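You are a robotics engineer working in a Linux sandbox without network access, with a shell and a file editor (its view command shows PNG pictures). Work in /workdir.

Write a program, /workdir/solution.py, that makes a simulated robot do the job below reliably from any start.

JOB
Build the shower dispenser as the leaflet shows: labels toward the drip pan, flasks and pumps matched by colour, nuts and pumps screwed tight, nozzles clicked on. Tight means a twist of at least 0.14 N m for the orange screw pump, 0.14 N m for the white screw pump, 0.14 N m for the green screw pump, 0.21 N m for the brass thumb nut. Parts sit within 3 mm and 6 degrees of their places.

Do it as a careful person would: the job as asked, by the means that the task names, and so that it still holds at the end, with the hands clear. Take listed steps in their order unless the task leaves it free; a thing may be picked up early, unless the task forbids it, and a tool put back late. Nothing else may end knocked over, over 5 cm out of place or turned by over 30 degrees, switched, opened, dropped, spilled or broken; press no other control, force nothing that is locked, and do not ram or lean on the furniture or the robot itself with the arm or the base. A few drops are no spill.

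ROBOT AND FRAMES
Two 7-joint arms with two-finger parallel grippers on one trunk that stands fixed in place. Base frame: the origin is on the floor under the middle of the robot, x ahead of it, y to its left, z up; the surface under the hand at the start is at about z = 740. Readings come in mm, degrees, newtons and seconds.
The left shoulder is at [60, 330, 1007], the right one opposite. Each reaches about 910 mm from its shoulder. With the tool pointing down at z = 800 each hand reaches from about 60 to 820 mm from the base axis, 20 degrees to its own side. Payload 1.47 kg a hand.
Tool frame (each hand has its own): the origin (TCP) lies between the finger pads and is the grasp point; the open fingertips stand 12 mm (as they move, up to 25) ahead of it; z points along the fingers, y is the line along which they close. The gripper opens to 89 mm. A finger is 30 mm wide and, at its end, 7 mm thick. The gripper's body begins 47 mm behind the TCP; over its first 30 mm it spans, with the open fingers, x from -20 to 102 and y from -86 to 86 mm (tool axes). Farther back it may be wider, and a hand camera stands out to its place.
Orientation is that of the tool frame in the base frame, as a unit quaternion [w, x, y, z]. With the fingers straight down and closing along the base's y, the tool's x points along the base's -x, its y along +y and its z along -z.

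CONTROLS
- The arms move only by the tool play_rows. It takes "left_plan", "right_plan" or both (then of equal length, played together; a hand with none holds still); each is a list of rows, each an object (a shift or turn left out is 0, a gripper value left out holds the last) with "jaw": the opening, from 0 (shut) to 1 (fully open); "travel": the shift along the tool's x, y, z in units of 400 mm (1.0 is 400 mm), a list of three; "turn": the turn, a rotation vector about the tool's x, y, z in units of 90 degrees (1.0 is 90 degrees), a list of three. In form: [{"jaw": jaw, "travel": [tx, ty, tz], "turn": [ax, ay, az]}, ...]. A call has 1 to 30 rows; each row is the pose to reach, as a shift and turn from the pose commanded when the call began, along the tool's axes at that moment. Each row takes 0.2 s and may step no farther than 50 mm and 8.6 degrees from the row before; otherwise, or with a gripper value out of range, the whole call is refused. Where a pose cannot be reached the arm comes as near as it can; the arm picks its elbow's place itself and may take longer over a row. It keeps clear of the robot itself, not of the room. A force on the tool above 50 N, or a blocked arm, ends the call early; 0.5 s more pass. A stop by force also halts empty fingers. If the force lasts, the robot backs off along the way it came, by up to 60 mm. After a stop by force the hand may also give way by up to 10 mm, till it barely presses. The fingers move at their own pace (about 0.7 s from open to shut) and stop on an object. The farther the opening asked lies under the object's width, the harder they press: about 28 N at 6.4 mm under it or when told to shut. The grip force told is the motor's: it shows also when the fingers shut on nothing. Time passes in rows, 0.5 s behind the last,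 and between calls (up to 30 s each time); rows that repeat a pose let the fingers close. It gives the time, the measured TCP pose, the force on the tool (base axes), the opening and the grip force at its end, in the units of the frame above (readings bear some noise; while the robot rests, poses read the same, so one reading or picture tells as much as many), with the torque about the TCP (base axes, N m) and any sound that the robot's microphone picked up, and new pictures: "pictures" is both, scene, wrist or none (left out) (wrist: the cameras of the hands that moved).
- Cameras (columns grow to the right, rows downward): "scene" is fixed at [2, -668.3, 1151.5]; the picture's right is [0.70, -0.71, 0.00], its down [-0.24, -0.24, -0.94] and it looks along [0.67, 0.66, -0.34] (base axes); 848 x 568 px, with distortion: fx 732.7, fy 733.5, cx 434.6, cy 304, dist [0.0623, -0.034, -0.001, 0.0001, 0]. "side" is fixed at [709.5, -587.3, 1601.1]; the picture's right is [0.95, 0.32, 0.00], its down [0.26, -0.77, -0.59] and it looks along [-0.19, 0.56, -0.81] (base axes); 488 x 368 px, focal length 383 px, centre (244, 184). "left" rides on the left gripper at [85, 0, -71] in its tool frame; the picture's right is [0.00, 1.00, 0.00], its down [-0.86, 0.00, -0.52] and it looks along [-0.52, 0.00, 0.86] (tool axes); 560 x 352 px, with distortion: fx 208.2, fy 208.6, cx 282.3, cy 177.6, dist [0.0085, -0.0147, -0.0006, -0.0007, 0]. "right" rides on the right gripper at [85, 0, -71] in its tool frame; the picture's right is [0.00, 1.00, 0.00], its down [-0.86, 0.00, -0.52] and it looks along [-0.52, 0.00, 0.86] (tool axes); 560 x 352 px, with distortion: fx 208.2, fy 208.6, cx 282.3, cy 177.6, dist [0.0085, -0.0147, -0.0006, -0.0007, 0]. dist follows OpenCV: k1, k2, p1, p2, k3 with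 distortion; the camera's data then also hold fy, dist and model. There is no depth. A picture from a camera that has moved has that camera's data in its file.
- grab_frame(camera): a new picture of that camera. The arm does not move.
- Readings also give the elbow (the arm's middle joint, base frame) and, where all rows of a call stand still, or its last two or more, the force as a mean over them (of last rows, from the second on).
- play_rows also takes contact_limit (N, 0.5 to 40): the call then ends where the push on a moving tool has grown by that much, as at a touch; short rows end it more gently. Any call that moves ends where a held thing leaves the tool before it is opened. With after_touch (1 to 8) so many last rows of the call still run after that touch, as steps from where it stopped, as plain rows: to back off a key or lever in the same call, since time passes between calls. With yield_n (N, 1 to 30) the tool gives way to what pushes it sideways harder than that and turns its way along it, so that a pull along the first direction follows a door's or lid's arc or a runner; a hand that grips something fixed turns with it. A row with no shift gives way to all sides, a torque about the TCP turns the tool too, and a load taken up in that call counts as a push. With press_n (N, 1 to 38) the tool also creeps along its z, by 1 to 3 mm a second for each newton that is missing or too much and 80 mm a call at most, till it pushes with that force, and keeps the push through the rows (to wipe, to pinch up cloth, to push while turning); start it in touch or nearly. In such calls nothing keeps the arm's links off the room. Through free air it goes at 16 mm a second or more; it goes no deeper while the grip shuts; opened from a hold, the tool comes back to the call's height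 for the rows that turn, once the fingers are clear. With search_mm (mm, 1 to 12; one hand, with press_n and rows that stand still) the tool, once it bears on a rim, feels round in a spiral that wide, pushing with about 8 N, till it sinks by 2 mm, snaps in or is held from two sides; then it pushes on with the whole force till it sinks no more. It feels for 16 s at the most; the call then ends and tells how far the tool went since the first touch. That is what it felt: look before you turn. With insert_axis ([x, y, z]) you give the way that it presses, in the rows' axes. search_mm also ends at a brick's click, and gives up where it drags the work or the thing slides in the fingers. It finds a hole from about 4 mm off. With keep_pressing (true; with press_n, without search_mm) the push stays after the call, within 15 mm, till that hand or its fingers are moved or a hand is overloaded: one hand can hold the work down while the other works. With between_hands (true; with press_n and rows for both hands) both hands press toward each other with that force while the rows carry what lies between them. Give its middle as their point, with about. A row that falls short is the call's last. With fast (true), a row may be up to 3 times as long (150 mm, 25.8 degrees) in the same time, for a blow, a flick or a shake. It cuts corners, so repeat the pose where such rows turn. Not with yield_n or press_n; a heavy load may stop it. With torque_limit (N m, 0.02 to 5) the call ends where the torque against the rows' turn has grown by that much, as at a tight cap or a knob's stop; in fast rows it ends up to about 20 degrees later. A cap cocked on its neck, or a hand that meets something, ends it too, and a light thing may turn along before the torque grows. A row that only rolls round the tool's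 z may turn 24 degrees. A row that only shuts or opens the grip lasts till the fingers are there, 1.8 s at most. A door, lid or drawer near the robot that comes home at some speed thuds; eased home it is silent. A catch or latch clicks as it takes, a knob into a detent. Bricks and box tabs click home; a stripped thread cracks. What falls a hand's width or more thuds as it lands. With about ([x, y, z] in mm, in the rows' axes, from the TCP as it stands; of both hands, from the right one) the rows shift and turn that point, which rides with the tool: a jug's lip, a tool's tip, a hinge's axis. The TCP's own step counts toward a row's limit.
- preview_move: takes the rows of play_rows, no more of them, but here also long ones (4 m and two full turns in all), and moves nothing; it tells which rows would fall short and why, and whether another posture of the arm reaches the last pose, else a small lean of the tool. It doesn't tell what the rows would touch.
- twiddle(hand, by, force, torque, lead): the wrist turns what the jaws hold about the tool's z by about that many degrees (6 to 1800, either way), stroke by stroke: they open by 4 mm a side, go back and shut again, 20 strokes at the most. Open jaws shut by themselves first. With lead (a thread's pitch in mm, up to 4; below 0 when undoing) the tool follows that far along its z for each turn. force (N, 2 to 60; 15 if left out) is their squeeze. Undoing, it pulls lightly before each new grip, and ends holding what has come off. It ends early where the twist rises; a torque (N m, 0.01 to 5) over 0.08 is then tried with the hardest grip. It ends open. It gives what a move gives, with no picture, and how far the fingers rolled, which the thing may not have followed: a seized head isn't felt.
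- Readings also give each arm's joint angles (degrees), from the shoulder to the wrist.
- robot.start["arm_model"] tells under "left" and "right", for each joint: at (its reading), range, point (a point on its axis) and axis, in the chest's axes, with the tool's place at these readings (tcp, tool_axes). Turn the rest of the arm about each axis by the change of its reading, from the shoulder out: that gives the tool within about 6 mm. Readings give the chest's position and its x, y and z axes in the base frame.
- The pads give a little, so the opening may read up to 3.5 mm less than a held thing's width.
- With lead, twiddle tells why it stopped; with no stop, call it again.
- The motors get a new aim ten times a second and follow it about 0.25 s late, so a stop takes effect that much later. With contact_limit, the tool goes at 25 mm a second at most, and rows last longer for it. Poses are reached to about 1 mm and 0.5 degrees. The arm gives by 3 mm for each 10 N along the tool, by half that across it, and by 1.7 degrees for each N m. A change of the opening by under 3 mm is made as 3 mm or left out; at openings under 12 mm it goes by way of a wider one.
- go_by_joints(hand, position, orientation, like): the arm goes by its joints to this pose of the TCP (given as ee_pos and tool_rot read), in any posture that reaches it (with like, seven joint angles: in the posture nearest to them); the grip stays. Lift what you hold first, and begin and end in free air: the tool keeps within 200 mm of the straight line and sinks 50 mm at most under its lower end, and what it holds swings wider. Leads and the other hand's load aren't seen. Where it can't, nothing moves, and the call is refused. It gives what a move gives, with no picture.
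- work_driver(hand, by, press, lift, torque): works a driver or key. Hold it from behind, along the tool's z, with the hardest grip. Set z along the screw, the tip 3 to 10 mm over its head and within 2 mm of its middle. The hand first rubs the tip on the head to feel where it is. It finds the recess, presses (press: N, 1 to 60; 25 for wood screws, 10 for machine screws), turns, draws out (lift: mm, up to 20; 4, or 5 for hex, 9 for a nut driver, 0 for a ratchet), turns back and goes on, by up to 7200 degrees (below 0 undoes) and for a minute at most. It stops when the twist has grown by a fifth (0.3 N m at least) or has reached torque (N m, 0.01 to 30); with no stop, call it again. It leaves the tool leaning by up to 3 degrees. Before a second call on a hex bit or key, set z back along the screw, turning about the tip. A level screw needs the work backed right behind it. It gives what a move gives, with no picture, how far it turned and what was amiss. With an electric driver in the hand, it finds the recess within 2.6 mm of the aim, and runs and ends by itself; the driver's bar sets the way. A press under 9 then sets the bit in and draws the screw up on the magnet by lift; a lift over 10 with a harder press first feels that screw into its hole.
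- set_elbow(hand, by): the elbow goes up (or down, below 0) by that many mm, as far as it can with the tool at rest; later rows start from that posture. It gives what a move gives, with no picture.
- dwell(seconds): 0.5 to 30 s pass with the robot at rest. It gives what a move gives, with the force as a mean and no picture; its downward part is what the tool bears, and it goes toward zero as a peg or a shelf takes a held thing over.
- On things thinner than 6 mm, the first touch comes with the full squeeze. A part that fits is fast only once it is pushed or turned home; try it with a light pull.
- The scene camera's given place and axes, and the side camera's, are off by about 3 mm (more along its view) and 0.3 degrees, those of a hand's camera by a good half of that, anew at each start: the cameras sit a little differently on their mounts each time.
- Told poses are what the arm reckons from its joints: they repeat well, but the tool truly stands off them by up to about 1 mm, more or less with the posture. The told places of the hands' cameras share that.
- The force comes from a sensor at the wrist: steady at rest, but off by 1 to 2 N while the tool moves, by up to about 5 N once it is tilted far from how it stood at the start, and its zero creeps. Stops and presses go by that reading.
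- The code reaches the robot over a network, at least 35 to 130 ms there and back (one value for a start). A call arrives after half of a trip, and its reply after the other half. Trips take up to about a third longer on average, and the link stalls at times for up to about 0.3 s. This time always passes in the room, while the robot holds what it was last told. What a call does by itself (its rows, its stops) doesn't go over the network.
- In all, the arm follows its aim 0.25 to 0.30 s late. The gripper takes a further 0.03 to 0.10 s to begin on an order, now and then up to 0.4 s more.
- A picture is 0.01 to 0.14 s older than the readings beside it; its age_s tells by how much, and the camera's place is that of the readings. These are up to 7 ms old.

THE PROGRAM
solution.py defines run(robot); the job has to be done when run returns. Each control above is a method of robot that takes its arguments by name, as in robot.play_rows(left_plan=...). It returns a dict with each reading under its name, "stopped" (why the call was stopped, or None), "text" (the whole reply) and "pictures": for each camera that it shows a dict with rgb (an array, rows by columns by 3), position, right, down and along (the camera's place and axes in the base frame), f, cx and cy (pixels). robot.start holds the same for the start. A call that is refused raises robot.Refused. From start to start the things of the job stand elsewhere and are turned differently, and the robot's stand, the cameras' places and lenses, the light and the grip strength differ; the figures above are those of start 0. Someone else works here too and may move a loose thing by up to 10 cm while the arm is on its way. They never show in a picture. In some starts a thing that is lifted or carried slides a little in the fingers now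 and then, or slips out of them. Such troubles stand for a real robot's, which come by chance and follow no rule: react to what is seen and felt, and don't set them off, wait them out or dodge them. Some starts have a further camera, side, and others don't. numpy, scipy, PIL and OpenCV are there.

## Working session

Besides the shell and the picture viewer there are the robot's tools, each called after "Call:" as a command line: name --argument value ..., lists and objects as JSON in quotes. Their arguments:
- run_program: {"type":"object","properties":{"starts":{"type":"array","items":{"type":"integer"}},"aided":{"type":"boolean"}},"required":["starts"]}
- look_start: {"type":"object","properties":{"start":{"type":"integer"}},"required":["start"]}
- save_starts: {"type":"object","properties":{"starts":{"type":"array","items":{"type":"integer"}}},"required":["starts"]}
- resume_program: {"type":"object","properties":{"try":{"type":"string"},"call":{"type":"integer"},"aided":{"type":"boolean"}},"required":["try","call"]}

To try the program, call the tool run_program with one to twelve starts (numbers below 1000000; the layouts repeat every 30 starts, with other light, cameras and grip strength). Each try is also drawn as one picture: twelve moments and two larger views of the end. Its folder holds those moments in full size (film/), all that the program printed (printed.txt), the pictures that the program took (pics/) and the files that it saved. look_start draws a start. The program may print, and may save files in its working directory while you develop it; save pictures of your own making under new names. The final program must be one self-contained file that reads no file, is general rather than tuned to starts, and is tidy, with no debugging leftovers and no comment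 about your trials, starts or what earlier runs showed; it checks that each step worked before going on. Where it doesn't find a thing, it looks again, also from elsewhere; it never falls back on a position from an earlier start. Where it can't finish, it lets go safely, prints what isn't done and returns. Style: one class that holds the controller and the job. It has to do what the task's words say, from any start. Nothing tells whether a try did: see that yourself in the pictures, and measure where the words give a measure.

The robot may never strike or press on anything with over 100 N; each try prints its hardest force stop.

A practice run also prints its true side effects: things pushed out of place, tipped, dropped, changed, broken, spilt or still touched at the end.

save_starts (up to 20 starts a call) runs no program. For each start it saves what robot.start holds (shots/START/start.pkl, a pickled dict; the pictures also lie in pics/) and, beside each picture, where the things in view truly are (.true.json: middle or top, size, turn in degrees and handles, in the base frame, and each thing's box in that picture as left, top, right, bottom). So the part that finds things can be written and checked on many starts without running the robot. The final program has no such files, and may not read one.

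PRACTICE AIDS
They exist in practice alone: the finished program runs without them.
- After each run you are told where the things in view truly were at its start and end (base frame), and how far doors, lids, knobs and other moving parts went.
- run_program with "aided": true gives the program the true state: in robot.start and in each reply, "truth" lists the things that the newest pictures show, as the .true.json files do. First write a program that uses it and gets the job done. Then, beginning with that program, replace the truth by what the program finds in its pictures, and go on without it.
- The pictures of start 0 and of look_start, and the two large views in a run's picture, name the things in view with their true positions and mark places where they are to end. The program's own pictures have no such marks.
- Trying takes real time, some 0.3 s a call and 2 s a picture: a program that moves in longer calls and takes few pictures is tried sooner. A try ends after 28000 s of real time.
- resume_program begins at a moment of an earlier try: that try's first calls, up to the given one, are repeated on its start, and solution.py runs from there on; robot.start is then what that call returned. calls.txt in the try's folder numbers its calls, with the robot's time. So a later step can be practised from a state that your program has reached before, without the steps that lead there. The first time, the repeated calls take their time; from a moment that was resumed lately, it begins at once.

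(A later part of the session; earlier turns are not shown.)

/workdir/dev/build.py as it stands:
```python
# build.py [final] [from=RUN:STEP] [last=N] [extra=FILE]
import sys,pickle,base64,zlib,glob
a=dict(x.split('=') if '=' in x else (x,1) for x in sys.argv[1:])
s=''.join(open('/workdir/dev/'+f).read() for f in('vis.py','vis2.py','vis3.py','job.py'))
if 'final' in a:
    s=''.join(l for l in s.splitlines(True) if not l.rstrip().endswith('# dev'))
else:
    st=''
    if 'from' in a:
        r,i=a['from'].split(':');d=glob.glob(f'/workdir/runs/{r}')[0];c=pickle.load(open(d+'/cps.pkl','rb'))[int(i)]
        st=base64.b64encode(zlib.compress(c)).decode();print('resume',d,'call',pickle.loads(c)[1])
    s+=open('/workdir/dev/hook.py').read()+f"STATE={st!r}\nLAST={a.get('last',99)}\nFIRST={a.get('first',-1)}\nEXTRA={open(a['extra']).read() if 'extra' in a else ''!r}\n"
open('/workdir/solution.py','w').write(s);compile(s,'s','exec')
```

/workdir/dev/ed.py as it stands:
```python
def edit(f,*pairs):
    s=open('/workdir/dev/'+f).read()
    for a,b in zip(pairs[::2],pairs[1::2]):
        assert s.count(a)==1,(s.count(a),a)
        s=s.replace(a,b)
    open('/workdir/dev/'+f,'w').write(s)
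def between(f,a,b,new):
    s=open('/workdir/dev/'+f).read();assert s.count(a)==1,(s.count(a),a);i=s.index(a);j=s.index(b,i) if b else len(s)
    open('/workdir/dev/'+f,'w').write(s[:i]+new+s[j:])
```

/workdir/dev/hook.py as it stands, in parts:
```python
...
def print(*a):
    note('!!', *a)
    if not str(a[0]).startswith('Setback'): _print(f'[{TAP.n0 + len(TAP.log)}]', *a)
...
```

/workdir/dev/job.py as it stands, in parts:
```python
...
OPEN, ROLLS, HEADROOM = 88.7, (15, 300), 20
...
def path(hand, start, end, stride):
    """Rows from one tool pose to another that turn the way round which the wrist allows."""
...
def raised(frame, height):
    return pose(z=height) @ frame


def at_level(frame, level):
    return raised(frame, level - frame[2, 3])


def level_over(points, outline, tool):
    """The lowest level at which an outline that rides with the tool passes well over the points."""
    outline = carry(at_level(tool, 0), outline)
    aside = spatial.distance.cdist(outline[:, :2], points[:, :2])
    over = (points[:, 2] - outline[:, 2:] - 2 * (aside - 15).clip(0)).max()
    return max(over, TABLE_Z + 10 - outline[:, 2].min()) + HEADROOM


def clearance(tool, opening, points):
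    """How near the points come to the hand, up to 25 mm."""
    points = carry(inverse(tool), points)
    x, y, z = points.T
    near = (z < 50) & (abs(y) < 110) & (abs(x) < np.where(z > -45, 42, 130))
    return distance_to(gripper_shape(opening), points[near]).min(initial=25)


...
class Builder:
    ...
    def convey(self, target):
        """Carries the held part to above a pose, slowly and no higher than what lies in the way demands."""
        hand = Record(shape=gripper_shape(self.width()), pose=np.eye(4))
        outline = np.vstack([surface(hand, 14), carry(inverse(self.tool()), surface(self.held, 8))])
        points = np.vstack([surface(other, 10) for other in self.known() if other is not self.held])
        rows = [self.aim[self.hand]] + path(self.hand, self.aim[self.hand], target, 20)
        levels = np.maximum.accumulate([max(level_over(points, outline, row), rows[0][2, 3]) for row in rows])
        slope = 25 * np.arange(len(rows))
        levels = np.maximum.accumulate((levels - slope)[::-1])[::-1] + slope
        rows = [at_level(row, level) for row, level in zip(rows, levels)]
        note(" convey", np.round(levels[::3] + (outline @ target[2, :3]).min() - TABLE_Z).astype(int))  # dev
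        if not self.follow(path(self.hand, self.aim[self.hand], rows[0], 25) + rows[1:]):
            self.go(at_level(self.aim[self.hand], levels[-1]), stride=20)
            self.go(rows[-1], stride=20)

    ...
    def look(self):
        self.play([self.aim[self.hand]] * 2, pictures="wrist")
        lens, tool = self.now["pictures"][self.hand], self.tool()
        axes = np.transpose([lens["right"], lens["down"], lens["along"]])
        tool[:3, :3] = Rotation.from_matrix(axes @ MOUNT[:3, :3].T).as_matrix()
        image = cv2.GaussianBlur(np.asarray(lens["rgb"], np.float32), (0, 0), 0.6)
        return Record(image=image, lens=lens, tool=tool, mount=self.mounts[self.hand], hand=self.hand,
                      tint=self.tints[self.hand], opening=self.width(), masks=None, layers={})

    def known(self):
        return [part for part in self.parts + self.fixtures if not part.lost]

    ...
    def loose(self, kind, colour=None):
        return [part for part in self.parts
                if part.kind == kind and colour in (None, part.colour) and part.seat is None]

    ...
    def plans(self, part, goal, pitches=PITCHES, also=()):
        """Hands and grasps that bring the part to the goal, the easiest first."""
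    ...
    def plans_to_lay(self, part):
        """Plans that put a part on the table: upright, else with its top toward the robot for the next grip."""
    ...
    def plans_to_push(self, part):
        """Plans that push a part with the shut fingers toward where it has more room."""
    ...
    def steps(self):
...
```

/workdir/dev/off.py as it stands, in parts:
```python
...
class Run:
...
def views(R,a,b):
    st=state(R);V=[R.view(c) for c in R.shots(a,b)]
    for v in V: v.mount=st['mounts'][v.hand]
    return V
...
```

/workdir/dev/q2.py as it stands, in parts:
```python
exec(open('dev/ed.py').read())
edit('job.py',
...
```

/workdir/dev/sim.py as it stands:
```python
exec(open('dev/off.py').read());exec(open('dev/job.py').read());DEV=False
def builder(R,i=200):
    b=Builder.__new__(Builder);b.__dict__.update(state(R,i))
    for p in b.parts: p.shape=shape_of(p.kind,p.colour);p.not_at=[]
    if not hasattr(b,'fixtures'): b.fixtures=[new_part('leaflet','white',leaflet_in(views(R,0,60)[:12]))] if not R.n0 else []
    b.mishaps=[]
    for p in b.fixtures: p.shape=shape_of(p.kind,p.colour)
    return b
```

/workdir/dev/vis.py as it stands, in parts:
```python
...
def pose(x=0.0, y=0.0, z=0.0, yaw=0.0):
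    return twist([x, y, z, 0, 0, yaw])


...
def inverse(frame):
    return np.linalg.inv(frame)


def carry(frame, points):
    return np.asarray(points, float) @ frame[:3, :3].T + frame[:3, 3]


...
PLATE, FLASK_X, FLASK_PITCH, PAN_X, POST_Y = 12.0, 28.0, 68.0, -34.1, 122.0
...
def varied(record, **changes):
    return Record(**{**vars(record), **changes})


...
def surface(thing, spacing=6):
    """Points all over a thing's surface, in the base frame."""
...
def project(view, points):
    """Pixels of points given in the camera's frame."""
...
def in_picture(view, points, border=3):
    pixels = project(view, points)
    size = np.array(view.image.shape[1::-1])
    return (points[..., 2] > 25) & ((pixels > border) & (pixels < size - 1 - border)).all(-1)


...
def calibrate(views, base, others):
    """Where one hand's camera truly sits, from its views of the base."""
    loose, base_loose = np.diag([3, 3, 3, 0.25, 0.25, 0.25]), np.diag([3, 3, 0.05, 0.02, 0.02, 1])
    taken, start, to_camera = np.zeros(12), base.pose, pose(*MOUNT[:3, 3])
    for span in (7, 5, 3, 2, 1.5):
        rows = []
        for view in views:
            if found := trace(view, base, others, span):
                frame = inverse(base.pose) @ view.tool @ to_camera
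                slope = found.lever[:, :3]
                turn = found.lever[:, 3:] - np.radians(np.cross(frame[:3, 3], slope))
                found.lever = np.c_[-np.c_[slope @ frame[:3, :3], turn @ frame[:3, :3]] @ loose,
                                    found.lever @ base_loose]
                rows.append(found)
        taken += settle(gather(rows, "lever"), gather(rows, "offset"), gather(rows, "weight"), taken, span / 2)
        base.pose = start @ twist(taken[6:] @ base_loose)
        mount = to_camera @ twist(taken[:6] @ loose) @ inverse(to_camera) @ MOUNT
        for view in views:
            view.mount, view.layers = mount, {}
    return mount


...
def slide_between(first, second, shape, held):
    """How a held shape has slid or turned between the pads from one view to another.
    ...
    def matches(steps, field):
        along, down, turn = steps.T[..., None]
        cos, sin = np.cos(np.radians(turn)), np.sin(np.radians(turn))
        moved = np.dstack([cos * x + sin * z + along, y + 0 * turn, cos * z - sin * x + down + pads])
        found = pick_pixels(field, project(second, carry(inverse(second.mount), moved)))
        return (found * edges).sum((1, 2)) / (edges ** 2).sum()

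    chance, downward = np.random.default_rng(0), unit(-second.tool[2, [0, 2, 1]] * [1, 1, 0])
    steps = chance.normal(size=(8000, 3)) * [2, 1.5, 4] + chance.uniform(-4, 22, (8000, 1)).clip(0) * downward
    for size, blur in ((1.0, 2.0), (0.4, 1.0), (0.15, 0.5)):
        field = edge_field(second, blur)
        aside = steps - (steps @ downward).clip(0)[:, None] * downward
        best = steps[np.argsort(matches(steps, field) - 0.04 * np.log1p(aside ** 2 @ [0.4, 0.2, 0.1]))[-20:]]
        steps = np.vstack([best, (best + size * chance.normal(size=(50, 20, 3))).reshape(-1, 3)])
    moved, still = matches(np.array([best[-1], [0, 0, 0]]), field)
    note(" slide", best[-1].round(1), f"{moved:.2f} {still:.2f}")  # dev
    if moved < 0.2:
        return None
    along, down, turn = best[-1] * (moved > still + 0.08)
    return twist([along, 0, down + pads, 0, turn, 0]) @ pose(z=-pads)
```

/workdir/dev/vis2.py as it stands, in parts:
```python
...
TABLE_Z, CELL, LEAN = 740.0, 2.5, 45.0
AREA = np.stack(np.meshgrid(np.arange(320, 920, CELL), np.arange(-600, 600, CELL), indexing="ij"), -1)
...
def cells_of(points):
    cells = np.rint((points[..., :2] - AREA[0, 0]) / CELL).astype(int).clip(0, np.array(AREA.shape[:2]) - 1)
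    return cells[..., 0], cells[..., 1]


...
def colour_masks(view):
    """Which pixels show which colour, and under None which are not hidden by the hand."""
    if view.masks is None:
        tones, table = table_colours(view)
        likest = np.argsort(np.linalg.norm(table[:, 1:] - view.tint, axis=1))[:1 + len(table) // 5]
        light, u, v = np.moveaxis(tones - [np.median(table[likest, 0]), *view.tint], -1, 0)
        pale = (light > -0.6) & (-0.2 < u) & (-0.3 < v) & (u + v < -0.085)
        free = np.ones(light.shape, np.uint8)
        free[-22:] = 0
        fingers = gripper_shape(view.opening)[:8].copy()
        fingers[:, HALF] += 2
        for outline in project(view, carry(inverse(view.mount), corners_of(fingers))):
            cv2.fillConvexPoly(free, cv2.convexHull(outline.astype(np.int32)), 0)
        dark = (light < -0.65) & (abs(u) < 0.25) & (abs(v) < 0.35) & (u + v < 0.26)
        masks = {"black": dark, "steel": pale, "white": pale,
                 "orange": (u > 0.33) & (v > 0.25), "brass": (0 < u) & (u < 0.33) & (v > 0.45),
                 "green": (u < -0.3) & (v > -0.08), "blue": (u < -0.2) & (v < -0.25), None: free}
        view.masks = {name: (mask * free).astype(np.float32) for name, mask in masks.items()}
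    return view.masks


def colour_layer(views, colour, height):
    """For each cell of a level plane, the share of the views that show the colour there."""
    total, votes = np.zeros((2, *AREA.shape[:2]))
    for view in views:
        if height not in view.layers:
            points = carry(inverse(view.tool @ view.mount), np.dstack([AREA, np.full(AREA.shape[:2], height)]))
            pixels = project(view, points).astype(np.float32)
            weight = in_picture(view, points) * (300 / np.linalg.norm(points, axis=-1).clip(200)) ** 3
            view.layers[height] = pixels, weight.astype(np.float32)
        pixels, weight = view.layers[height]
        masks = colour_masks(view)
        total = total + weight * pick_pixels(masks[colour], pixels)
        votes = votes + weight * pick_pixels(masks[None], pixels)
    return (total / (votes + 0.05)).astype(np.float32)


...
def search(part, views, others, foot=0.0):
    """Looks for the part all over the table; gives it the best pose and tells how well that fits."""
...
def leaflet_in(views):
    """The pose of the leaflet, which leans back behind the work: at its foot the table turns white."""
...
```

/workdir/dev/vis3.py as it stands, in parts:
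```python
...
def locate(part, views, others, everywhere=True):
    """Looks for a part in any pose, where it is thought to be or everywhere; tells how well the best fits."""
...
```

Call:
run_program --starts '[59,60,61,62,63,64,65,66]'

```text
start 59: the program ran to its end; ended at 1775 s after 661 calls; force stops 0; side effects: none; picture: runs/037_start59/film.png
truly, at the start (base frame, mm): dispenser base middle [596.0, 21.0, 809.0], turned -96.0 degrees; square shampoo flask middle [750.0, 284.0, 803.0], turned -50.0 degrees; square conditioner flask middle [673.0, 241.0, 803.0], turned -86.0 degrees; square body wash flask middle [662.0, 350.0, 803.0], turned -111.0 degrees; yoke plate middle [715.0, 0.0, 759.0], turned -90.0 degrees; post sleeve middle [614.0, 196.0, 793.0], turned -110.0 degrees; post sleeve middle [569.0, 230.0, 793.0], turned -77.0 degrees; blue drip pan middle [468.0, 312.0, 750.0], turned -79.0 degrees; drip grid middle [430.0, -21.0, 755.0], turned -89.0 degrees; orange screw pump middle [670.0, -300.0, 803.0], turned -90.0 degrees; black nozzle middle [470.0, -223.0, 749.0], turned -87.0 degrees; white screw pump middle [670.0, -360.0, 803.0], turned -90.0 degrees; black nozzle middle [494.0, -280.0, 749.0], turned -69.0 degrees; green screw pump middle [670.0, -240.0, 803.0], turned -90.0 degrees; black nozzle middle [534.0, -415.0, 749.0], turned -51.0 degrees; brass thumb nut middle [484.0, -136.0, 750.0], turned -105.0 degrees
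truly, at the end (base frame, mm): dispenser base middle [596.0, 21.0, 809.0], turned -96.0 degrees; square shampoo flask middle [632.0, 85.0, 815.0], turned -95.0 degrees; square conditioner flask middle [625.0, 18.0, 815.0], turned -96.0 degrees; square body wash flask middle [618.0, -50.0, 815.0], turned -96.0 degrees; yoke plate middle [625.0, 17.0, 861.0], turned -96.0 degrees; post sleeve middle [612.0, -104.0, 805.0], turned -86.0 degrees; post sleeve middle [637.0, 139.0, 805.0], turned -97.0 degrees; blue drip pan middle [563.0, 24.0, 762.0], turned -96.0 degrees; drip grid middle [564.0, 23.0, 771.0], turned -96.0 degrees; orange screw pump middle [632.0, 85.0, 848.0], turned -51.0 degrees; black nozzle middle [617.0, 87.0, 900.0], turned -96.0 degrees; white screw pump middle [625.0, 18.0, 848.0], turned -51.0 degrees; black nozzle middle [604.0, -48.0, 900.0], turned -97.0 degrees; green screw pump middle [618.0, -50.0, 848.0], turned -67.0 degrees; black nozzle middle [611.0, 20.0, 900.0], turned -96.0 degrees; brass thumb nut middle [637.0, 139.0, 874.0], turned -90.0 degrees
[661] all done

start 60: the program ran to its end; ended at 1916 s after 694 calls; force stops 0; side effects: none; picture: runs/037_start60/film.png
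truly, at the start (base frame, mm): dispenser base middle [600.0, -40.0, 809.0], turned -88.0 degrees; square shampoo flask middle [756.0, 351.0, 803.0], turned -65.0 degrees; square conditioner flask middle [645.0, 188.0, 803.0], turned -101.0 degrees; square body wash flask middle [723.0, 243.0, 803.0], turned -70.0 degrees; yoke plate middle [715.0, 0.0, 759.0], turned -90.0 degrees; post sleeve middle [439.0, 167.0, 793.0], turned -95.0 degrees; post sleeve middle [587.0, 269.0, 793.0], turned -80.0 degrees; blue drip pan middle [515.0, 330.0, 750.0], turned -91.0 degrees; drip grid middle [446.0, 26.0, 755.0], turned -96.0 degrees; orange screw pump middle [670.0, -300.0, 803.0], turned -90.0 degrees; black nozzle middle [527.0, -219.0, 749.0], turned -96.0 degrees; white screw pump middle [670.0, -360.0, 803.0], turned -90.0 degrees; black nozzle middle [500.0, -290.0, 749.0], turned -107.0 degrees; green screw pump middle [670.0, -240.0, 803.0], turned -90.0 degrees; black nozzle middle [495.0, -385.0, 749.0], turned -116.0 degrees; brass thumb nut middle [406.0, -128.0, 750.0], turned -84.0 degrees
truly, at the end (base frame, mm): dispenser base middle [600.0, -40.0, 809.0], turned -88.0 degrees; square shampoo flask middle [627.0, 29.0, 815.0], turned -88.0 degrees; square conditioner flask middle [629.0, -39.0, 815.0], turned -88.0 degrees; square body wash flask middle [631.0, -107.0, 815.0], turned -88.0 degrees; yoke plate middle [629.0, -39.0, 861.0], turned -88.0 degrees; post sleeve middle [633.0, -161.0, 805.0], turned 179.0 degrees; post sleeve middle [625.0, 83.0, 805.0], turned -33.0 degrees; blue drip pan middle [567.0, -42.0, 762.0], turned -88.0 degrees; drip grid middle [568.0, -42.0, 771.0], turned -88.0 degrees; orange screw pump middle [627.0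, 29.0, 848.0], turned -43.0 degrees; black nozzle middle [617.0, -107.0, 900.0], turned -88.0 degrees; white screw pump middle [629.0, -39.0, 848.0], turned -58.0 degrees; black nozzle middle [612.0, 29.0, 900.0], turned -88.0 degrees; green screw pump middle [631.0, -107.0, 848.0], turned -74.0 degrees; black nozzle middle [615.0, -40.0, 900.0], turned -87.0 degrees; brass thumb nut middle [633.0, -161.0, 874.0], turned -107.0 degrees
[694] all done

start 61: the program did not end by itself; ended at 151 s after 68 calls; force stops 0; side effects: disp pan is still touched; picture: runs/037_start61/film.png
truly, at the start (base frame, mm): dispenser base middle [538.0, -43.0, 809.0], turned -89.0 degrees; square shampoo flask middle [770.0, 381.0, 803.0], turned -101.0 degrees; square conditioner flask middle [723.0, 201.0, 803.0], turned -82.0 degrees; square body wash flask middle [683.0, 345.0, 803.0], turned -124.0 degrees; yoke plate middle [715.0, 0.0, 759.0], turned -90.0 degrees; post sleeve middle [578.0, 237.0, 793.0], turned -66.0 degrees; post sleeve middle [615.0, 166.0, 793.0], turned -79.0 degrees; blue drip pan middle [446.0, 273.0, 750.0], turned -90.0 degrees; drip grid middle [422.0, -7.0, 755.0], turned -98.0 degrees; orange screw pump middle [670.0, -300.0, 803.0], turned -90.0 degrees; black nozzle middle [550.0, -243.0, 749.0], turned -107.0 degrees; white screw pump middle [670.0, -360.0, 803.0], turned -90.0 degrees; black nozzle middle [567.0, -317.0, 749.0], turned -60.0 degrees; green screw pump middle [670.0, -240.0, 803.0], turned -90.0 degrees; black nozzle middle [447.0, -318.0, 749.0], turned -92.0 degrees; brass thumb nut middle [402.0, -126.0, 750.0], turned -86.0 degrees
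truly, at the end (base frame, mm): dispenser base middle [538.0, -43.0, 809.0], turned -89.0 degrees; square shampoo flask middle [770.0, 381.0, 803.0], turned -101.0 degrees; square conditioner flask middle [723.0, 201.0, 803.0], turned -82.0 degrees; square body wash flask middle [683.0, 345.0, 803.0], turned -124.0 degrees; yoke plate middle [715.0, 0.0, 759.0], turned -90.0 degrees; post sleeve middle [578.0, 237.0, 793.0], turned -66.0 degrees; post sleeve middle [615.0, 166.0, 793.0], turned -79.0 degrees; blue drip pan middle [446.0, 273.0, 775.0], turned -90.0 degrees; drip grid middle [422.0, -7.0, 755.0], turned -98.0 degrees; orange screw pump middle [670.0, -300.0, 803.0], turned -90.0 degrees; black nozzle middle [550.0, -243.0, 749.0], turned -107.0 degrees; white screw pump middle [670.0, -360.0, 803.0], turned -90.0 degrees; black nozzle middle [567.0, -317.0, 749.0], turned -60.0 degrees; green screw pump middle [670.0, -240.0, 803.0], turned -90.0 degrees; black nozzle middle [447.0, -318.0, 749.0], turned -92.0 degrees; brass thumb nut middle [402.0, -126.0, 750.0], turned -86.0 degrees

start 62: the program did not end by itself; ended at 112 s after 43 calls; force stops 0; side effects: disp pan is still touched; picture: runs/037_start62/film.png
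truly, at the start (base frame, mm): dispenser base middle [579.0, -26.0, 809.0], turned -100.0 degrees; square shampoo flask middle [590.0, 366.0, 803.0], turned -72.0 degrees; square conditioner flask middle [688.0, 237.0, 803.0], turned -74.0 degrees; square body wash flask middle [709.0, 319.0, 803.0], turned -99.0 degrees; yoke plate middle [715.0, 0.0, 759.0], turned -90.0 degrees; post sleeve middle [626.0, 232.0, 793.0], turned -68.0 degrees; post sleeve middle [528.0, 311.0, 793.0], turned -112.0 degrees; blue drip pan middle [429.0, 182.0, 750.0], turned -86.0 degrees; drip grid middle [459.0, -78.0, 755.0], turned -90.0 degrees; orange screw pump middle [670.0, -300.0, 803.0], turned -90.0 degrees; black nozzle middle [529.0, -223.0, 749.0], turned -119.0 degrees; white screw pump middle [670.0, -360.0, 803.0], turned -90.0 degrees; black nozzle middle [565.0, -306.0, 749.0], turned -116.0 degrees; green screw pump middle [670.0, -240.0, 803.0], turned -90.0 degrees; black nozzle middle [573.0, -413.0, 749.0], turned -109.0 degrees; brass thumb nut middle [435.0, -238.0, 750.0], turned -99.0 degrees
truly, at the end (base frame, mm): dispenser base middle [579.0, -26.0, 809.0], turned -100.0 degrees; square shampoo flask middle [590.0, 366.0, 803.0], turned -72.0 degrees; square conditioner flask middle [688.0, 237.0, 803.0], turned -74.0 degrees; square body wash flask middle [709.0, 319.0, 803.0], turned -99.0 degrees; yoke plate middle [715.0, 0.0, 759.0], turned -90.0 degrees; post sleeve middle [626.0, 232.0, 793.0], turned -68.0 degrees; post sleeve middle [528.0, 311.0, 793.0], turned -112.0 degrees; blue drip pan middle [429.0, 182.0, 775.0], turned -86.0 degrees; drip grid middle [459.0, -78.0, 755.0], turned -90.0 degrees; orange screw pump middle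 [670.0, -300.0, 803.0], turned -90.0 degrees; black nozzle middle [529.0, -223.0, 749.0], turned -119.0 degrees; white screw pump middle [670.0, -360.0, 803.0], turned -90.0 degrees; black nozzle middle [565.0, -306.0, 749.0], turned -116.0 degrees; green screw pump middle [670.0, -240.0, 803.0], turned -90.0 degrees; black nozzle middle [573.0, -413.0, 749.0], turned -109.0 degrees; brass thumb nut middle [435.0, -238.0, 750.0], turned -99.0 degrees

start 63: the program ran to its end; ended at 1794 s after 664 calls; force stops 0; side effects: none; picture: runs/037_start63/film.png
truly, at the start (base frame, mm): dispenser base middle [586.0, -31.0, 809.0], turned -79.0 degrees; square shampoo flask middle [664.0, 378.0, 803.0], turned -64.0 degrees; square conditioner flask middle [695.0, 242.0, 803.0], turned -97.0 degrees; square body wash flask middle [767.0, 256.0, 803.0], turned -113.0 degrees; yoke plate middle [715.0, 0.0, 759.0], turned -90.0 degrees; post sleeve middle [663.0, 176.0, 793.0], turned -86.0 degrees; post sleeve middle [569.0, 188.0, 793.0], turned -67.0 degrees; blue drip pan middle [491.0, 257.0, 750.0], turned -101.0 degrees; drip grid middle [463.0, -96.0, 755.0], turned -92.0 degrees; orange screw pump middle [670.0, -300.0, 803.0], turned -90.0 degrees; black nozzle middle [582.0, -216.0, 749.0], turned -100.0 degrees; white screw pump middle [670.0, -360.0, 803.0], turned -90.0 degrees; black nozzle middle [535.0, -290.0, 749.0], turned -81.0 degrees; green screw pump middle [670.0, -240.0, 803.0], turned -90.0 degrees; black nozzle middle [459.0, -382.0, 749.0], turned -52.0 degrees; brass thumb nut middle [417.0, -222.0, 750.0], turned -82.0 degrees
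truly, at the end (base frame, mm): dispenser base middle [586.0, -31.0, 809.0], turned -80.0 degrees; square shampoo flask middle [603.0, 41.0, 815.0], turned -80.0 degrees; square conditioner flask middle [615.0, -25.0, 815.0], turned -80.0 degrees; square body wash flask middle [627.0, -92.0, 815.0], turned -80.0 degrees; yoke plate middle [615.0, -26.0, 861.0], turned -80.0 degrees; post sleeve middle [637.0, -145.0, 805.0], turned -61.0 degrees; post sleeve middle [593.0, 95.0, 805.0], turned 3.0 degrees; blue drip pan middle [554.0, -36.0, 762.0], turned -79.0 degrees; drip grid middle [555.0, -37.0, 771.0], turned -79.0 degrees; orange screw pump middle [603.0, 41.0, 848.0], turned -63.0 degrees; black nozzle middle [613.0, -95.0, 900.0], turned -79.0 degrees; white screw pump middle [615.0, -25.0, 848.0], turned -49.0 degrees; black nozzle middle [601.0, -27.0, 900.0], turned -81.0 degrees; green screw pump middle [627.0, -92.0, 848.0], turned -79.0 degrees; black nozzle middle [588.0, 39.0, 900.0], turned -80.0 degrees; brass thumb nut middle [592.0, 94.0, 874.0], turned -67.0 degrees
[664] all done

start 64: the program ran to its end; ended at 1683 s after 589 calls; force stops 0; side effects: none; picture: runs/037_start64/film.png
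truly, at the start (base frame, mm): dispenser base middle [554.0, 32.0, 809.0], turned -83.0 degrees; square shampoo flask middle [744.0, 407.0, 803.0], turned -100.0 degrees; square conditioner flask middle [728.0, 214.0, 803.0], turned -85.0 degrees; square body wash flask middle [634.0, 315.0, 803.0], turned -112.0 degrees; yoke plate middle [715.0, 0.0, 759.0], turned -90.0 degrees; post sleeve middle [579.0, 248.0, 793.0], turned -59.0 degrees; post sleeve middle [675.0, 193.0, 793.0], turned -94.0 degrees; blue drip pan middle [481.0, 290.0, 750.0], turned -82.0 degrees; drip grid middle [413.0, 83.0, 755.0], turned -87.0 degrees; orange screw pump middle [670.0, -300.0, 803.0], turned -90.0 degrees; black nozzle middle [426.0, -200.0, 749.0], turned -93.0 degrees; white screw pump middle [670.0, -360.0, 803.0], turned -90.0 degrees; black nozzle middle [518.0, -297.0, 749.0], turned -68.0 degrees; green screw pump middle [670.0, -240.0, 803.0], turned -90.0 degrees; black nozzle middle [566.0, -396.0, 749.0], turned -85.0 degrees; brass thumb nut middle [409.0, -256.0, 750.0], turned -83.0 degrees
truly, at the end (base frame, mm): dispenser base middle [554.0, 32.0, 809.0], turned -83.0 degrees; square shampoo flask middle [575.0, 104.0, 815.0], turned -83.0 degrees; square conditioner flask middle [583.0, 36.0, 815.0], turned -83.0 degrees; square body wash flask middle [591.0, -32.0, 815.0], turned -83.0 degrees; yoke plate middle [583.0, 35.0, 861.0], turned -83.0 degrees; post sleeve middle [568.0, 156.0, 805.0], turned -7.0 degrees; post sleeve middle [598.0, -86.0, 805.0], turned -57.0 degrees; blue drip pan middle [522.0, 28.0, 762.0], turned -83.0 degrees; drip grid middle [522.0, 27.0, 771.0], turned -83.0 degrees; orange screw pump middle [575.0, 104.0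, 848.0], turned -37.0 degrees; black nozzle middle [561.0, 102.0, 900.0], turned -82.0 degrees; white screw pump middle [583.0, 36.0, 848.0], turned -38.0 degrees; black nozzle middle [569.0, 34.0, 900.0], turned -84.0 degrees; green screw pump middle [591.0, -32.0, 848.0], turned -67.0 degrees; black nozzle middle [577.0, -33.0, 900.0], turned -85.0 degrees; brass thumb nut middle [568.0, 157.0, 874.0], turned -31.0 degrees
[589] all done

start 65: the program ran to its end; ended at 1759 s after 623 calls; force stops 0; side effects: none; picture: runs/037_start65/film.png
truly, at the start (base frame, mm): dispenser base middle [590.0, -16.0, 809.0], turned -85.0 degrees; square shampoo flask middle [760.0, 366.0, 803.0], turned -121.0 degrees; square conditioner flask middle [708.0, 194.0, 803.0], turned -119.0 degrees; square body wash flask middle [615.0, 271.0, 803.0], turned -98.0 degrees; yoke plate middle [715.0, 0.0, 759.0], turned -90.0 degrees; post sleeve middle [590.0, 184.0, 793.0], turned -51.0 degrees; post sleeve middle [499.0, 172.0, 793.0], turned -99.0 degrees; blue drip pan middle [440.0, 323.0, 750.0], turned -89.0 degrees; drip grid middle [467.0, 44.0, 755.0], turned -101.0 degrees; orange screw pump middle [670.0, -300.0, 803.0], turned -90.0 degrees; black nozzle middle [523.0, -211.0, 749.0], turned -71.0 degrees; white screw pump middle [670.0, -360.0, 803.0], turned -90.0 degrees; black nozzle middle [531.0, -279.0, 749.0], turned -69.0 degrees; green screw pump middle [670.0, -240.0, 803.0], turned -90.0 degrees; black nozzle middle [460.0, -406.0, 749.0], turned -88.0 degrees; brass thumb nut middle [436.0, -150.0, 750.0], turned -64.0 degrees
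truly, at the end (base frame, mm): dispenser base middle [590.0, -16.0, 809.0], turned -85.0 degrees; square shampoo flask middle [613.0, 55.0, 815.0], turned -85.0 degrees; square conditioner flask middle [619.0, -13.0, 815.0], turned -85.0 degrees; square body wash flask middle [625.0, -81.0, 815.0], turned -85.0 degrees; yoke plate middle [619.0, -14.0, 861.0], turned -85.0 degrees; post sleeve middle [630.0, -135.0, 805.0], turned -31.0 degrees; post sleeve middle [608.0, 108.0, 805.0], turned -35.0 degrees; blue drip pan middle [558.0, -19.0, 762.0], turned -85.0 degrees; drip grid middle [558.0, -20.0, 771.0], turned -85.0 degrees; orange screw pump middle [613.0, 55.0, 848.0], turned -40.0 degrees; black nozzle middle [611.0, -83.0, 900.0], turned -85.0 degrees; white screw pump middle [619.0, -13.0, 848.0], turned -56.0 degrees; black nozzle middle [605.0, -14.0, 900.0], turned -86.0 degrees; green screw pump middle [625.0, -81.0, 848.0], turned -70.0 degrees; black nozzle middle [599.0, 54.0, 900.0], turned -85.0 degrees; brass thumb nut middle [608.0, 108.0, 874.0], turned -38.0 degrees
[623] all done

start 66: the program ran to its end; ended at 1746 s after 617 calls; force stops 0; side effects: none; picture: runs/037_start66/film.png
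truly, at the start (base frame, mm): dispenser base middle [578.0, 24.0, 809.0], turned -103.0 degrees; square shampoo flask middle [736.0, 413.0, 803.0], turned -70.0 degrees; square conditioner flask middle [626.0, 223.0, 803.0], turned -74.0 degrees; square body wash flask middle [642.0, 321.0, 803.0], turned -71.0 degrees; yoke plate middle [715.0, 0.0, 759.0], turned -90.0 degrees; post sleeve middle [542.0, 227.0, 793.0], turned -110.0 degrees; post sleeve middle [575.0, 346.0, 793.0], turned -97.0 degrees; blue drip pan middle [459.0, 328.0, 750.0], turned -76.0 degrees; drip grid middle [449.0, 25.0, 755.0], turned -88.0 degrees; orange screw pump middle [670.0, -300.0, 803.0], turned -90.0 degrees; black nozzle middle [534.0, -231.0, 749.0], turned -107.0 degrees; white screw pump middle [670.0, -360.0, 803.0], turned -90.0 degrees; black nozzle middle [455.0, -276.0, 749.0], turned -89.0 degrees; green screw pump middle [670.0, -240.0, 803.0], turned -90.0 degrees; black nozzle middle [560.0, -386.0, 749.0], turned -77.0 degrees; brass thumb nut middle [451.0, -192.0, 750.0], turned -111.0 degrees
truly, at the end (base frame, mm): dispenser base middle [578.0, 24.0, 809.0], turned -103.0 degrees; square shampoo flask middle [622.0, 83.0, 815.0], turned -103.0 degrees; square conditioner flask middle [607.0, 18.0, 815.0], turned -103.0 degrees; square body wash flask middle [591.0, -48.0, 815.0], turned -103.0 degrees; yoke plate middle [606.0, 17.0, 861.0], turned -104.0 degrees; post sleeve middle [578.0, -101.0, 805.0], turned -79.0 degrees; post sleeve middle [635.0, 136.0, 805.0], turned -65.0 degrees; blue drip pan middle [546.0, 31.0, 762.0], turned -104.0 degrees; drip grid middle [547.0, 30.0, 771.0], turned -103.0 degrees; orange screw pump middle [622.0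, 83.0, 848.0], turned -28.0 degrees; black nozzle middle [608.0, 87.0, 900.0], turned -104.0 degrees; white screw pump middle [607.0, 18.0, 848.0], turned -45.0 degrees; black nozzle middle [593.0, 21.0, 900.0], turned -103.0 degrees; green screw pump middle [591.0, -48.0, 848.0], turned -48.0 degrees; black nozzle middle [577.0, -45.0, 900.0], turned -104.0 degrees; brass thumb nut middle [635.0, 136.0, 874.0], turned -89.0 degrees
[617] all done
```

```bash
cd /workdir; for s in 61 62; do ls -la runs/037_start$s | head -20; cat runs/037_start$s/printed.txt | tail -20; tail -5 runs/037_start$s/calls.txt; done; free -m; dmesg 2>/dev/null | tail -5; ls -la --time-style=full-iso runs/037_start*/calls.txt
```

```text
total 1432
drwxr-xr-x  4 agent agent    4096 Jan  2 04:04 .
drwxr-xr-x 79 agent agent    4096 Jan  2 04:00 ..
-rw-r--r--  1 agent agent    1390 Jan  1  1970 calls.txt
drwxr-xr-x  2 agent agent    4096 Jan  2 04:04 film
-rw-r--r--  1 agent agent 1339382 Jan  1  1970 film.png
drwxr-xr-x  2 agent agent    4096 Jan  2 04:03 pics
-rw-r--r--  1 agent agent       0 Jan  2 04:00 printed.txt
-rw-r--r--  1 agent agent  105365 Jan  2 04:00 solution.py
64 144.7 s play_rows
65 146.9 s play_rows
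66 148.7 s play_rows
67 149.7 s play_rows
68 151.3 s play_rows
total 1404
drwxr-xr-x  4 agent agent    4096 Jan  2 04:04 .
drwxr-xr-x 79 agent agent    4096 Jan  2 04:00 ..
-rw-r--r--  1 agent agent     854 Jan  1  1970 calls.txt
drwxr-xr-x  2 agent agent    4096 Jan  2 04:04 film
-rw-r--r--  1 agent agent 1309270 Jan  1  1970 film.png
drwxr-xr-x  2 agent agent    4096 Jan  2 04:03 pics
-rw-r--r--  1 agent agent       0 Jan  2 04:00 printed.txt
-rw-r--r--  1 agent agent  105365 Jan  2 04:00 solution.py
39 104.8 s play_rows
40 107.0 s play_rows
41 108.8 s play_rows
42 109.8 s play_rows
43 111.5 s play_rows
               total        used        free      shared  buff/cache   available
Mem:            3984         338        3689          13         161        3646
Swap:              0           0           0
-rw-r--r-- 1 agent agent 14719 1970-01-01 00:00:00.000000000 +0000 runs/037_start59/calls.txt
-rw-r--r-- 1 agent agent 15555 1970-01-01 00:00:00.000000000 +0000 runs/037_start60/calls.txt
-rw-r--r-- 1 agent agent  1390 1970-01-01 00:00:00.000000000 +0000 runs/037_start61/calls.txt
-rw-r--r-- 1 agent agent   854 1970-01-01 00:00:00.000000000 +0000 runs/037_start62/calls.txt
-rw-r--r-- 1 agent agent 14762 1970-01-01 00:00:00.000000000 +0000 runs/037_start63/calls.txt
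-rw-r--r-- 1 agent agent 13094 1970-01-01 00:00:00.000000000 +0000 runs/037_start64/calls.txt
-rw-r--r-- 1 agent agent 13849 1970-01-01 00:00:00.000000000 +0000 runs/037_start65/calls.txt
-rw-r--r-- 1 agent agent 13726 1970-01-01 00:00:00.000000000 +0000 runs/037_start66/calls.txt
```

```bash
cd /workdir; cat > dev/tmem.py <<'E'
exec(open('dev/sim.py').read())
import tracemalloc,resource
note=lambda *a:None
def m(name,f):
    tracemalloc.start();t=time.time();r=f();print(f'{name}: peak {tracemalloc.get_traced_memory()[1]/1e6:.0f} MB kept {tracemalloc.get_traced_memory()[0]/1e6:.0f} {time.time()-t:.1f}s',flush=True);tracemalloc.stop();return r
R=Run('037_start59');b=builder(R,0);V=m('views',lambda:views(R,0,60)[:12]);R.L=R.F=None
pan=b.loose('pan')[0];goal=b.base.pose@pose(PAN_X,0,PLATE)
plan=m('plans',lambda:b.plans(pan,goal))[0]
b.hand=plan.hand;b.held=pan;pan.grasp=plan.grasp;b.aim[b.hand]=raised(pan.pose@plan.grasp,25);b.tool=lambda h=None:pan.pose@plan.grasp;b.width=lambda:42.;b.follow=lambda rows:print(np.round([r[2,3] for r in rows],1)) or True
m('convey',lambda:b.convey(goal@plan.grasp));b.held=None
if len(sys.argv)>1: sys.exit()
m('search base',lambda:search(varied(b.base),V,[]))
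m('calibrate',lambda:calibrate(V[:6],varied(b.base),b.known()))
m('search all',lambda:[search(varied(p),V,[b.base],{"yoke": 16, "pump": 81.3}.get(p.kind, 0)) for p in b.parts[1:]])
m('leaflet',lambda:leaflet_in(V))
for k in('nozzle','flask','pan','yoke'):
    p=b.loose(k)[0];t=p.pose;p.lost=True;m('locate '+k,lambda:locate(p,V,b.known()));p.lost=False;p.pose=t
    m(' lay',lambda:b.plans_to_lay(p));m(' push',lambda:b.plans_to_push(p))
m('slide',lambda:slide_between(V[0],V[1],pan.shape,inverse(plan.grasp)))
print(resource.getrusage(0).ru_maxrss/1e3)
E
OMP_NUM_THREADS=1 timeout 570 python3 dev/tmem.py
```

```text
views: peak 59 MB kept 36 0.2s
plans: peak 3 MB kept 0 0.1s
[820.  826.  829.6 834.4 845.9 857.2 863.3 867.6 879.  892.3 899.5 899.5 899.5 899.5 899.5 899.5 899.5]
convey: peak 736 MB kept 0 2.5s
search base: peak 194 MB kept 92 6.7s
calibrate: peak 35 MB kept 0 3.6s
search all: peak 209 MB kept 174 13.9s
leaflet: peak 28 MB kept 17 2.5s
locate nozzle: peak 104 MB kept 0 13.6s
 lay: peak 6 MB kept 0 9.6s
 push: peak 3 MB kept 0 4.3s
locate flask: peak 104 MB kept 0 16.1s
 lay: peak 7 MB kept 0 17.0s
 push: peak 3 MB kept 0 50.6s
locate pan: peak 104 MB kept 0 28.6s
 lay: peak 12 MB kept 0 26.3s
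 push: peak 2 MB kept 0 6.8s
locate yoke: peak 104 MB kept 0 27.7s
 lay: peak 9 MB kept 0 23.2s
 push: peak 2 MB kept 0 6.7s
slide: peak 355 MB kept 0 0.6s
934.148
```

```bash
cd /workdir && cat > dev/q.py <<'E'
exec(open('dev/ed.py').read())
between('job.py','def level_over(points, outline, tool):','def clearance(','''def skyline(things):
    """For each cell of the table, a level well over what stands there; it falls off steeply beside things."""
    points = np.vstack([surface(thing, 8) for thing in things])
    points = points[points[:, 0] < AREA[-1, 0, 0]]
    tops, aside = np.full(AREA.shape[:2], TABLE_Z + 10), CELL * np.hypot(*np.mgrid[-6:7, -6:7])
    np.maximum.at(tops, cells_of(points), points[:, 2])
    tops = ndimage.grey_dilation(tops, footprint=aside <= 15)
    for _ in range(6):
        tops = ndimage.grey_dilation(tops, structure=-2 * aside)
    return tops + HEADROOM


''')
edit('job.py','''        points = np.vstack([surface(other, 10) for other in self.known() if other is not self.held])
        rows = [self.aim[self.hand]] + path(self.hand, self.aim[self.hand], target, 20)
        levels = np.maximum.accumulate([max(level_over(points, outline, row), rows[0][2, 3]) for row in rows])
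''','''        sky = skyline([other for other in self.known() if other is not self.held])
        rows = [self.aim[self.hand]] + path(self.hand, self.aim[self.hand], target, 20)
        outlines = [carry(at_level(row, 0), outline) for row in rows]
        levels = np.maximum.accumulate([(sky[cells_of(points)] - points[:, 2]).max() for points in outlines])
        levels = levels.clip(rows[0][2, 3])
''',', masks=None, layers={})',', masks=None)')
edit('vis.py','''            view.mount, view.layers = mount, {}
''','''            view.mount = mount
''','''        best = steps[np.argsort(matches(steps, field) - 0.04 * np.log1p(aside ** 2 @ [0.4, 0.2, 0.1]))[-20:]]
''','''        scores = np.concatenate([matches(some, field) for some in np.array_split(steps, 30)])
        best = steps[np.argsort(scores - 0.04 * np.log1p(aside ** 2 @ [0.4, 0.2, 0.1]))[-20:]]
''')
edit('vis2.py','''        if height not in view.layers:
            points = carry(inverse(view.tool @ view.mount), np.dstack([AREA, np.full(AREA.shape[:2], height)]))
            pixels = project(view, points).astype(np.float32)
            weight = in_picture(view, points) * (300 / np.linalg.norm(points, axis=-1).clip(200)) ** 3
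            view.layers[height] = pixels, weight.astype(np.float32)
        pixels, weight = view.layers[height]
        masks = colour_masks(view)
''','''        points = carry(inverse(view.tool @ view.mount), plane)
        pixels, masks = project(view, points), colour_masks(view)
        weight = in_picture(view, points) * (300 / np.linalg.norm(points, axis=-1).clip(200)) ** 3
''','''    total, votes = np.zeros((2, *AREA.shape[:2]))
    for view in views:
''','''    total, votes = np.zeros((2, *AREA.shape[:2]))
    plane = np.dstack([AREA, np.full(AREA.shape[:2], height)])
    for view in views:
''','''        view.masks = {name: (mask * free).astype(np.float32) for name, mask in masks.items()}''','''        view.masks = {name: (mask * free).astype(np.float32) for name, mask in masks.items()}''')
E
python3 dev/q.py; OMP_NUM_THREADS=1 timeout 570 python3 dev/tmem.py
```

```text
views: peak 59 MB kept 36 0.3s
plans: peak 3 MB kept 0 0.2s
[811.5 824.5 828.7 831.5 838.7 845.9 858.7 865.7 869.5 881.5 894.5 899.5 899.5 899.5 899.5 899.5 899.5 899.5]
convey: peak 2 MB kept 0 0.1s
search base: peak 177 MB kept 76 8.0s
calibrate: peak 35 MB kept 0 4.1s
search all: peak 52 MB kept 0 18.2s
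leaflet: peak 18 MB kept 0 2.9s
locate nozzle: peak 104 MB kept 0 15.9s
 lay: peak 6 MB kept 0 10.6s
 push: peak 3 MB kept 0 4.7s
locate flask: peak 104 MB kept 0 18.4s
 lay: peak 7 MB kept 0 18.6s
 push: peak 3 MB kept 0 56.2s
locate pan: peak 104 MB kept 0 27.4s
 lay: peak 12 MB kept 0 25.4s
 push: peak 2 MB kept 0 6.6s
locate yoke: peak 104 MB kept 0 26.1s
 lay: peak 9 MB kept 0 20.3s
 push: peak 2 MB kept 0 5.7s
slide: peak 41 MB kept 0 0.3s
356.076
```

```bash
cd /workdir; cp dev/vis*.py dev/job.py bak5/; for s in 59 60 63 64 65 66; do echo "-- $s"; grep -h "!!\|SLIP\|short\|unfold \|REVIEW\|aside\|found" runs/037_start$s/notes.txt | cut -c1-140; grep -c " lower" runs/037_start$s/notes.txt; done; python3 dev/build.py; grep -n "layers" solution.py | head
```

```text
-- 59
[66] found the orange flask (749.8 283.0 740.0|0.0 0.0 38.4) 0 [749.83 283.01 792.65] 0.48
[124] aside (465.0 450.0 740.0|0.0 0.0 0.0)
[261] short (612.7 -102.4 897.0|113.0 -124.6 14.8) (611.5 -101.8 893.0|113.0 -124.6 14.8) [23.0, 46.8, 18.5, 65.8, -0.4, 61.5, -60.4] 
[661] !! all done
25
-- 60
[88] preview left hand would fall short: row 2, 3 (row 2: the arm is stretched; short by 15.0 mm and 11.0 degrees; another posture of the ar
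[89] preview left hand would fall short: row 2, 3 (row 2: the arm is stretched; short by 20.0 mm and 14.0 degrees; another posture of the ar
[90] preview left hand would fall short: row 1 (row 1: the arm is stretched; short by 6.0 mm and 4.0 degrees; another posture of the arm rea
[91] preview left hand would fall short: row 2, 3 (row 2: the arm is stretched; short by 26.0 mm and 20.0 degrees; another posture of the ar
[92] preview left hand would fall short: row 3, 4, 5, 6, 7, 8, 9, 10 (row 3: the arm is stretched; short by 11.0 mm and 22.0 degrees; anothe
[93] preview left hand would fall short: row 3, 4, 5, 6, 7, 8, 9, 10 (row 3: the arm is stretched; short by 15.0 mm and 32.0 degrees; anothe
[94] preview left hand would fall short: row 3, 4, 5, 6, 7, 8, 9, 10 (row 3: the arm is stretched; short by 10.0 mm and 19.0 degrees; anothe
[95] preview left hand would fall short: row 3, 4, 5, 6, 7, 8, 9, 10, 11 (row 3: the arm is stretched; short by 18.0 mm and 38.0 degrees; an
[96] preview left hand would fall short: row 2, 3 (row 2: the arm is stretched; short by 15.0 mm and 11.0 degrees; another posture of the ar
[97] preview left hand would fall short: row 2, 3 (row 2: the arm is stretched; short by 20.0 mm and 14.0 degrees; another posture of the ar
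[98] preview left hand would fall short: row 1 (row 1: the arm is stretched; short by 6.0 mm and 4.0 degrees; another posture of the arm rea
[99] preview left hand would fall short: row 2, 3 (row 2: the arm is stretched; short by 26.0 mm and 20.0 degrees; another posture of the ar
[100] preview left hand would fall short: row 3, 4, 5, 6, 7, 8, 9, 10 (row 3: the arm is stretched; short by 11.0 mm and 22.0 degrees; anoth
[101] preview left hand would fall short: row 3, 4, 5, 6, 7, 8, 9, 10 (row 3: the arm is stretched; short by 15.0 mm and 32.0 degrees; anoth
[102] preview left hand would fall short: row 3, 4, 5, 6, 7, 8, 9, 10 (row 3: the arm is stretched; short by 10.0 mm and 19.0 degrees; anoth
[103] preview left hand would fall short: row 3, 4, 5, 6, 7, 8, 9, 10, 11 (row 3: the arm is stretched; short by 18.0 mm and 38.0 degrees; a
[104] preview left hand would fall short: row 2, 3 (row 2: the arm is stretched; short by 15.0 mm and 11.0 degrees; another posture of the a
[105] preview left hand would fall short: row 2, 3 (row 2: the arm is stretched; short by 20.0 mm and 14.0 degrees; another posture of the a
[106] preview left hand would fall short: row 1 (row 1: the arm is stretched; short by 6.0 mm and 4.0 degrees; another posture of the arm re
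[107] preview left hand would fall short: row 2, 3 (row 2: the arm is stretched; short by 26.0 mm and 20.0 degrees; another posture of the a
[108] preview left hand would fall short: row 3, 4, 5, 6, 7, 8, 9, 10 (row 3: the arm is stretched; short by 11.0 mm and 22.0 degrees; anoth
[109] preview left hand would fall short: row 3, 4, 5, 6, 7, 8, 9, 10 (row 3: the arm is stretched; short by 15.0 mm and 32.0 degrees; anoth
[110] preview left hand would fall short: row 3, 4, 5, 6, 7, 8, 9, 10 (row 3: the arm is stretched; short by 10.0 mm and 19.0 degrees; anoth
[111] preview left hand would fall short: row 3, 4, 5, 6, 7, 8, 9, 10, 11 (row 3: the arm is stretched; short by 18.0 mm and 38.0 degrees; a
[113] aside (465.0 400.0 740.0|0.0 0.0 0.0)
[617] SLIP from (540.4 -220.6 739.9|0.0 0.0 -6.4) at (540.7 -220.8 765.4|-0.0 -0.0 -6.4) to (540.4 -220.7 765.1|0.1 -0.1 -6.6) stopped in ro
[617] !! Setback: the nozzle slipped out of the fingers.
[650] found the nozzle (555.2 -227.9 740.0|0.0 0.0 -25.4) 0 [ 555.18 -227.94  749.  ] 0.88
[694] !! all done
24
-- 63
[109] aside (465.0 400.0 740.0|0.0 0.0 0.0)
[153] aside (615.0 325.0 740.0|0.0 0.0 0.0)
[196] aside (615.0 325.0 740.0|0.0 0.0 0.0)
[664] !! all done
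24
-- 64
[589] !! all done
24
-- 65
[87] aside (465.0 425.0 740.0|0.0 0.0 0.0)
[623] !! all done
24
-- 66
[86] aside (465.0 450.0 740.0|0.0 0.0 0.0)
[617] !! all done
24
690:def read_clue(clue, points, layers=0):
695:    pixels[..., 1] += layers * len(clue.depth)
759:    chance, (points, normals, layers) = np.random.default_rng(0), skin
769:            said, weight, rays = read_clue(clue, placed - fall[:, None, None] * UP, layers)
```

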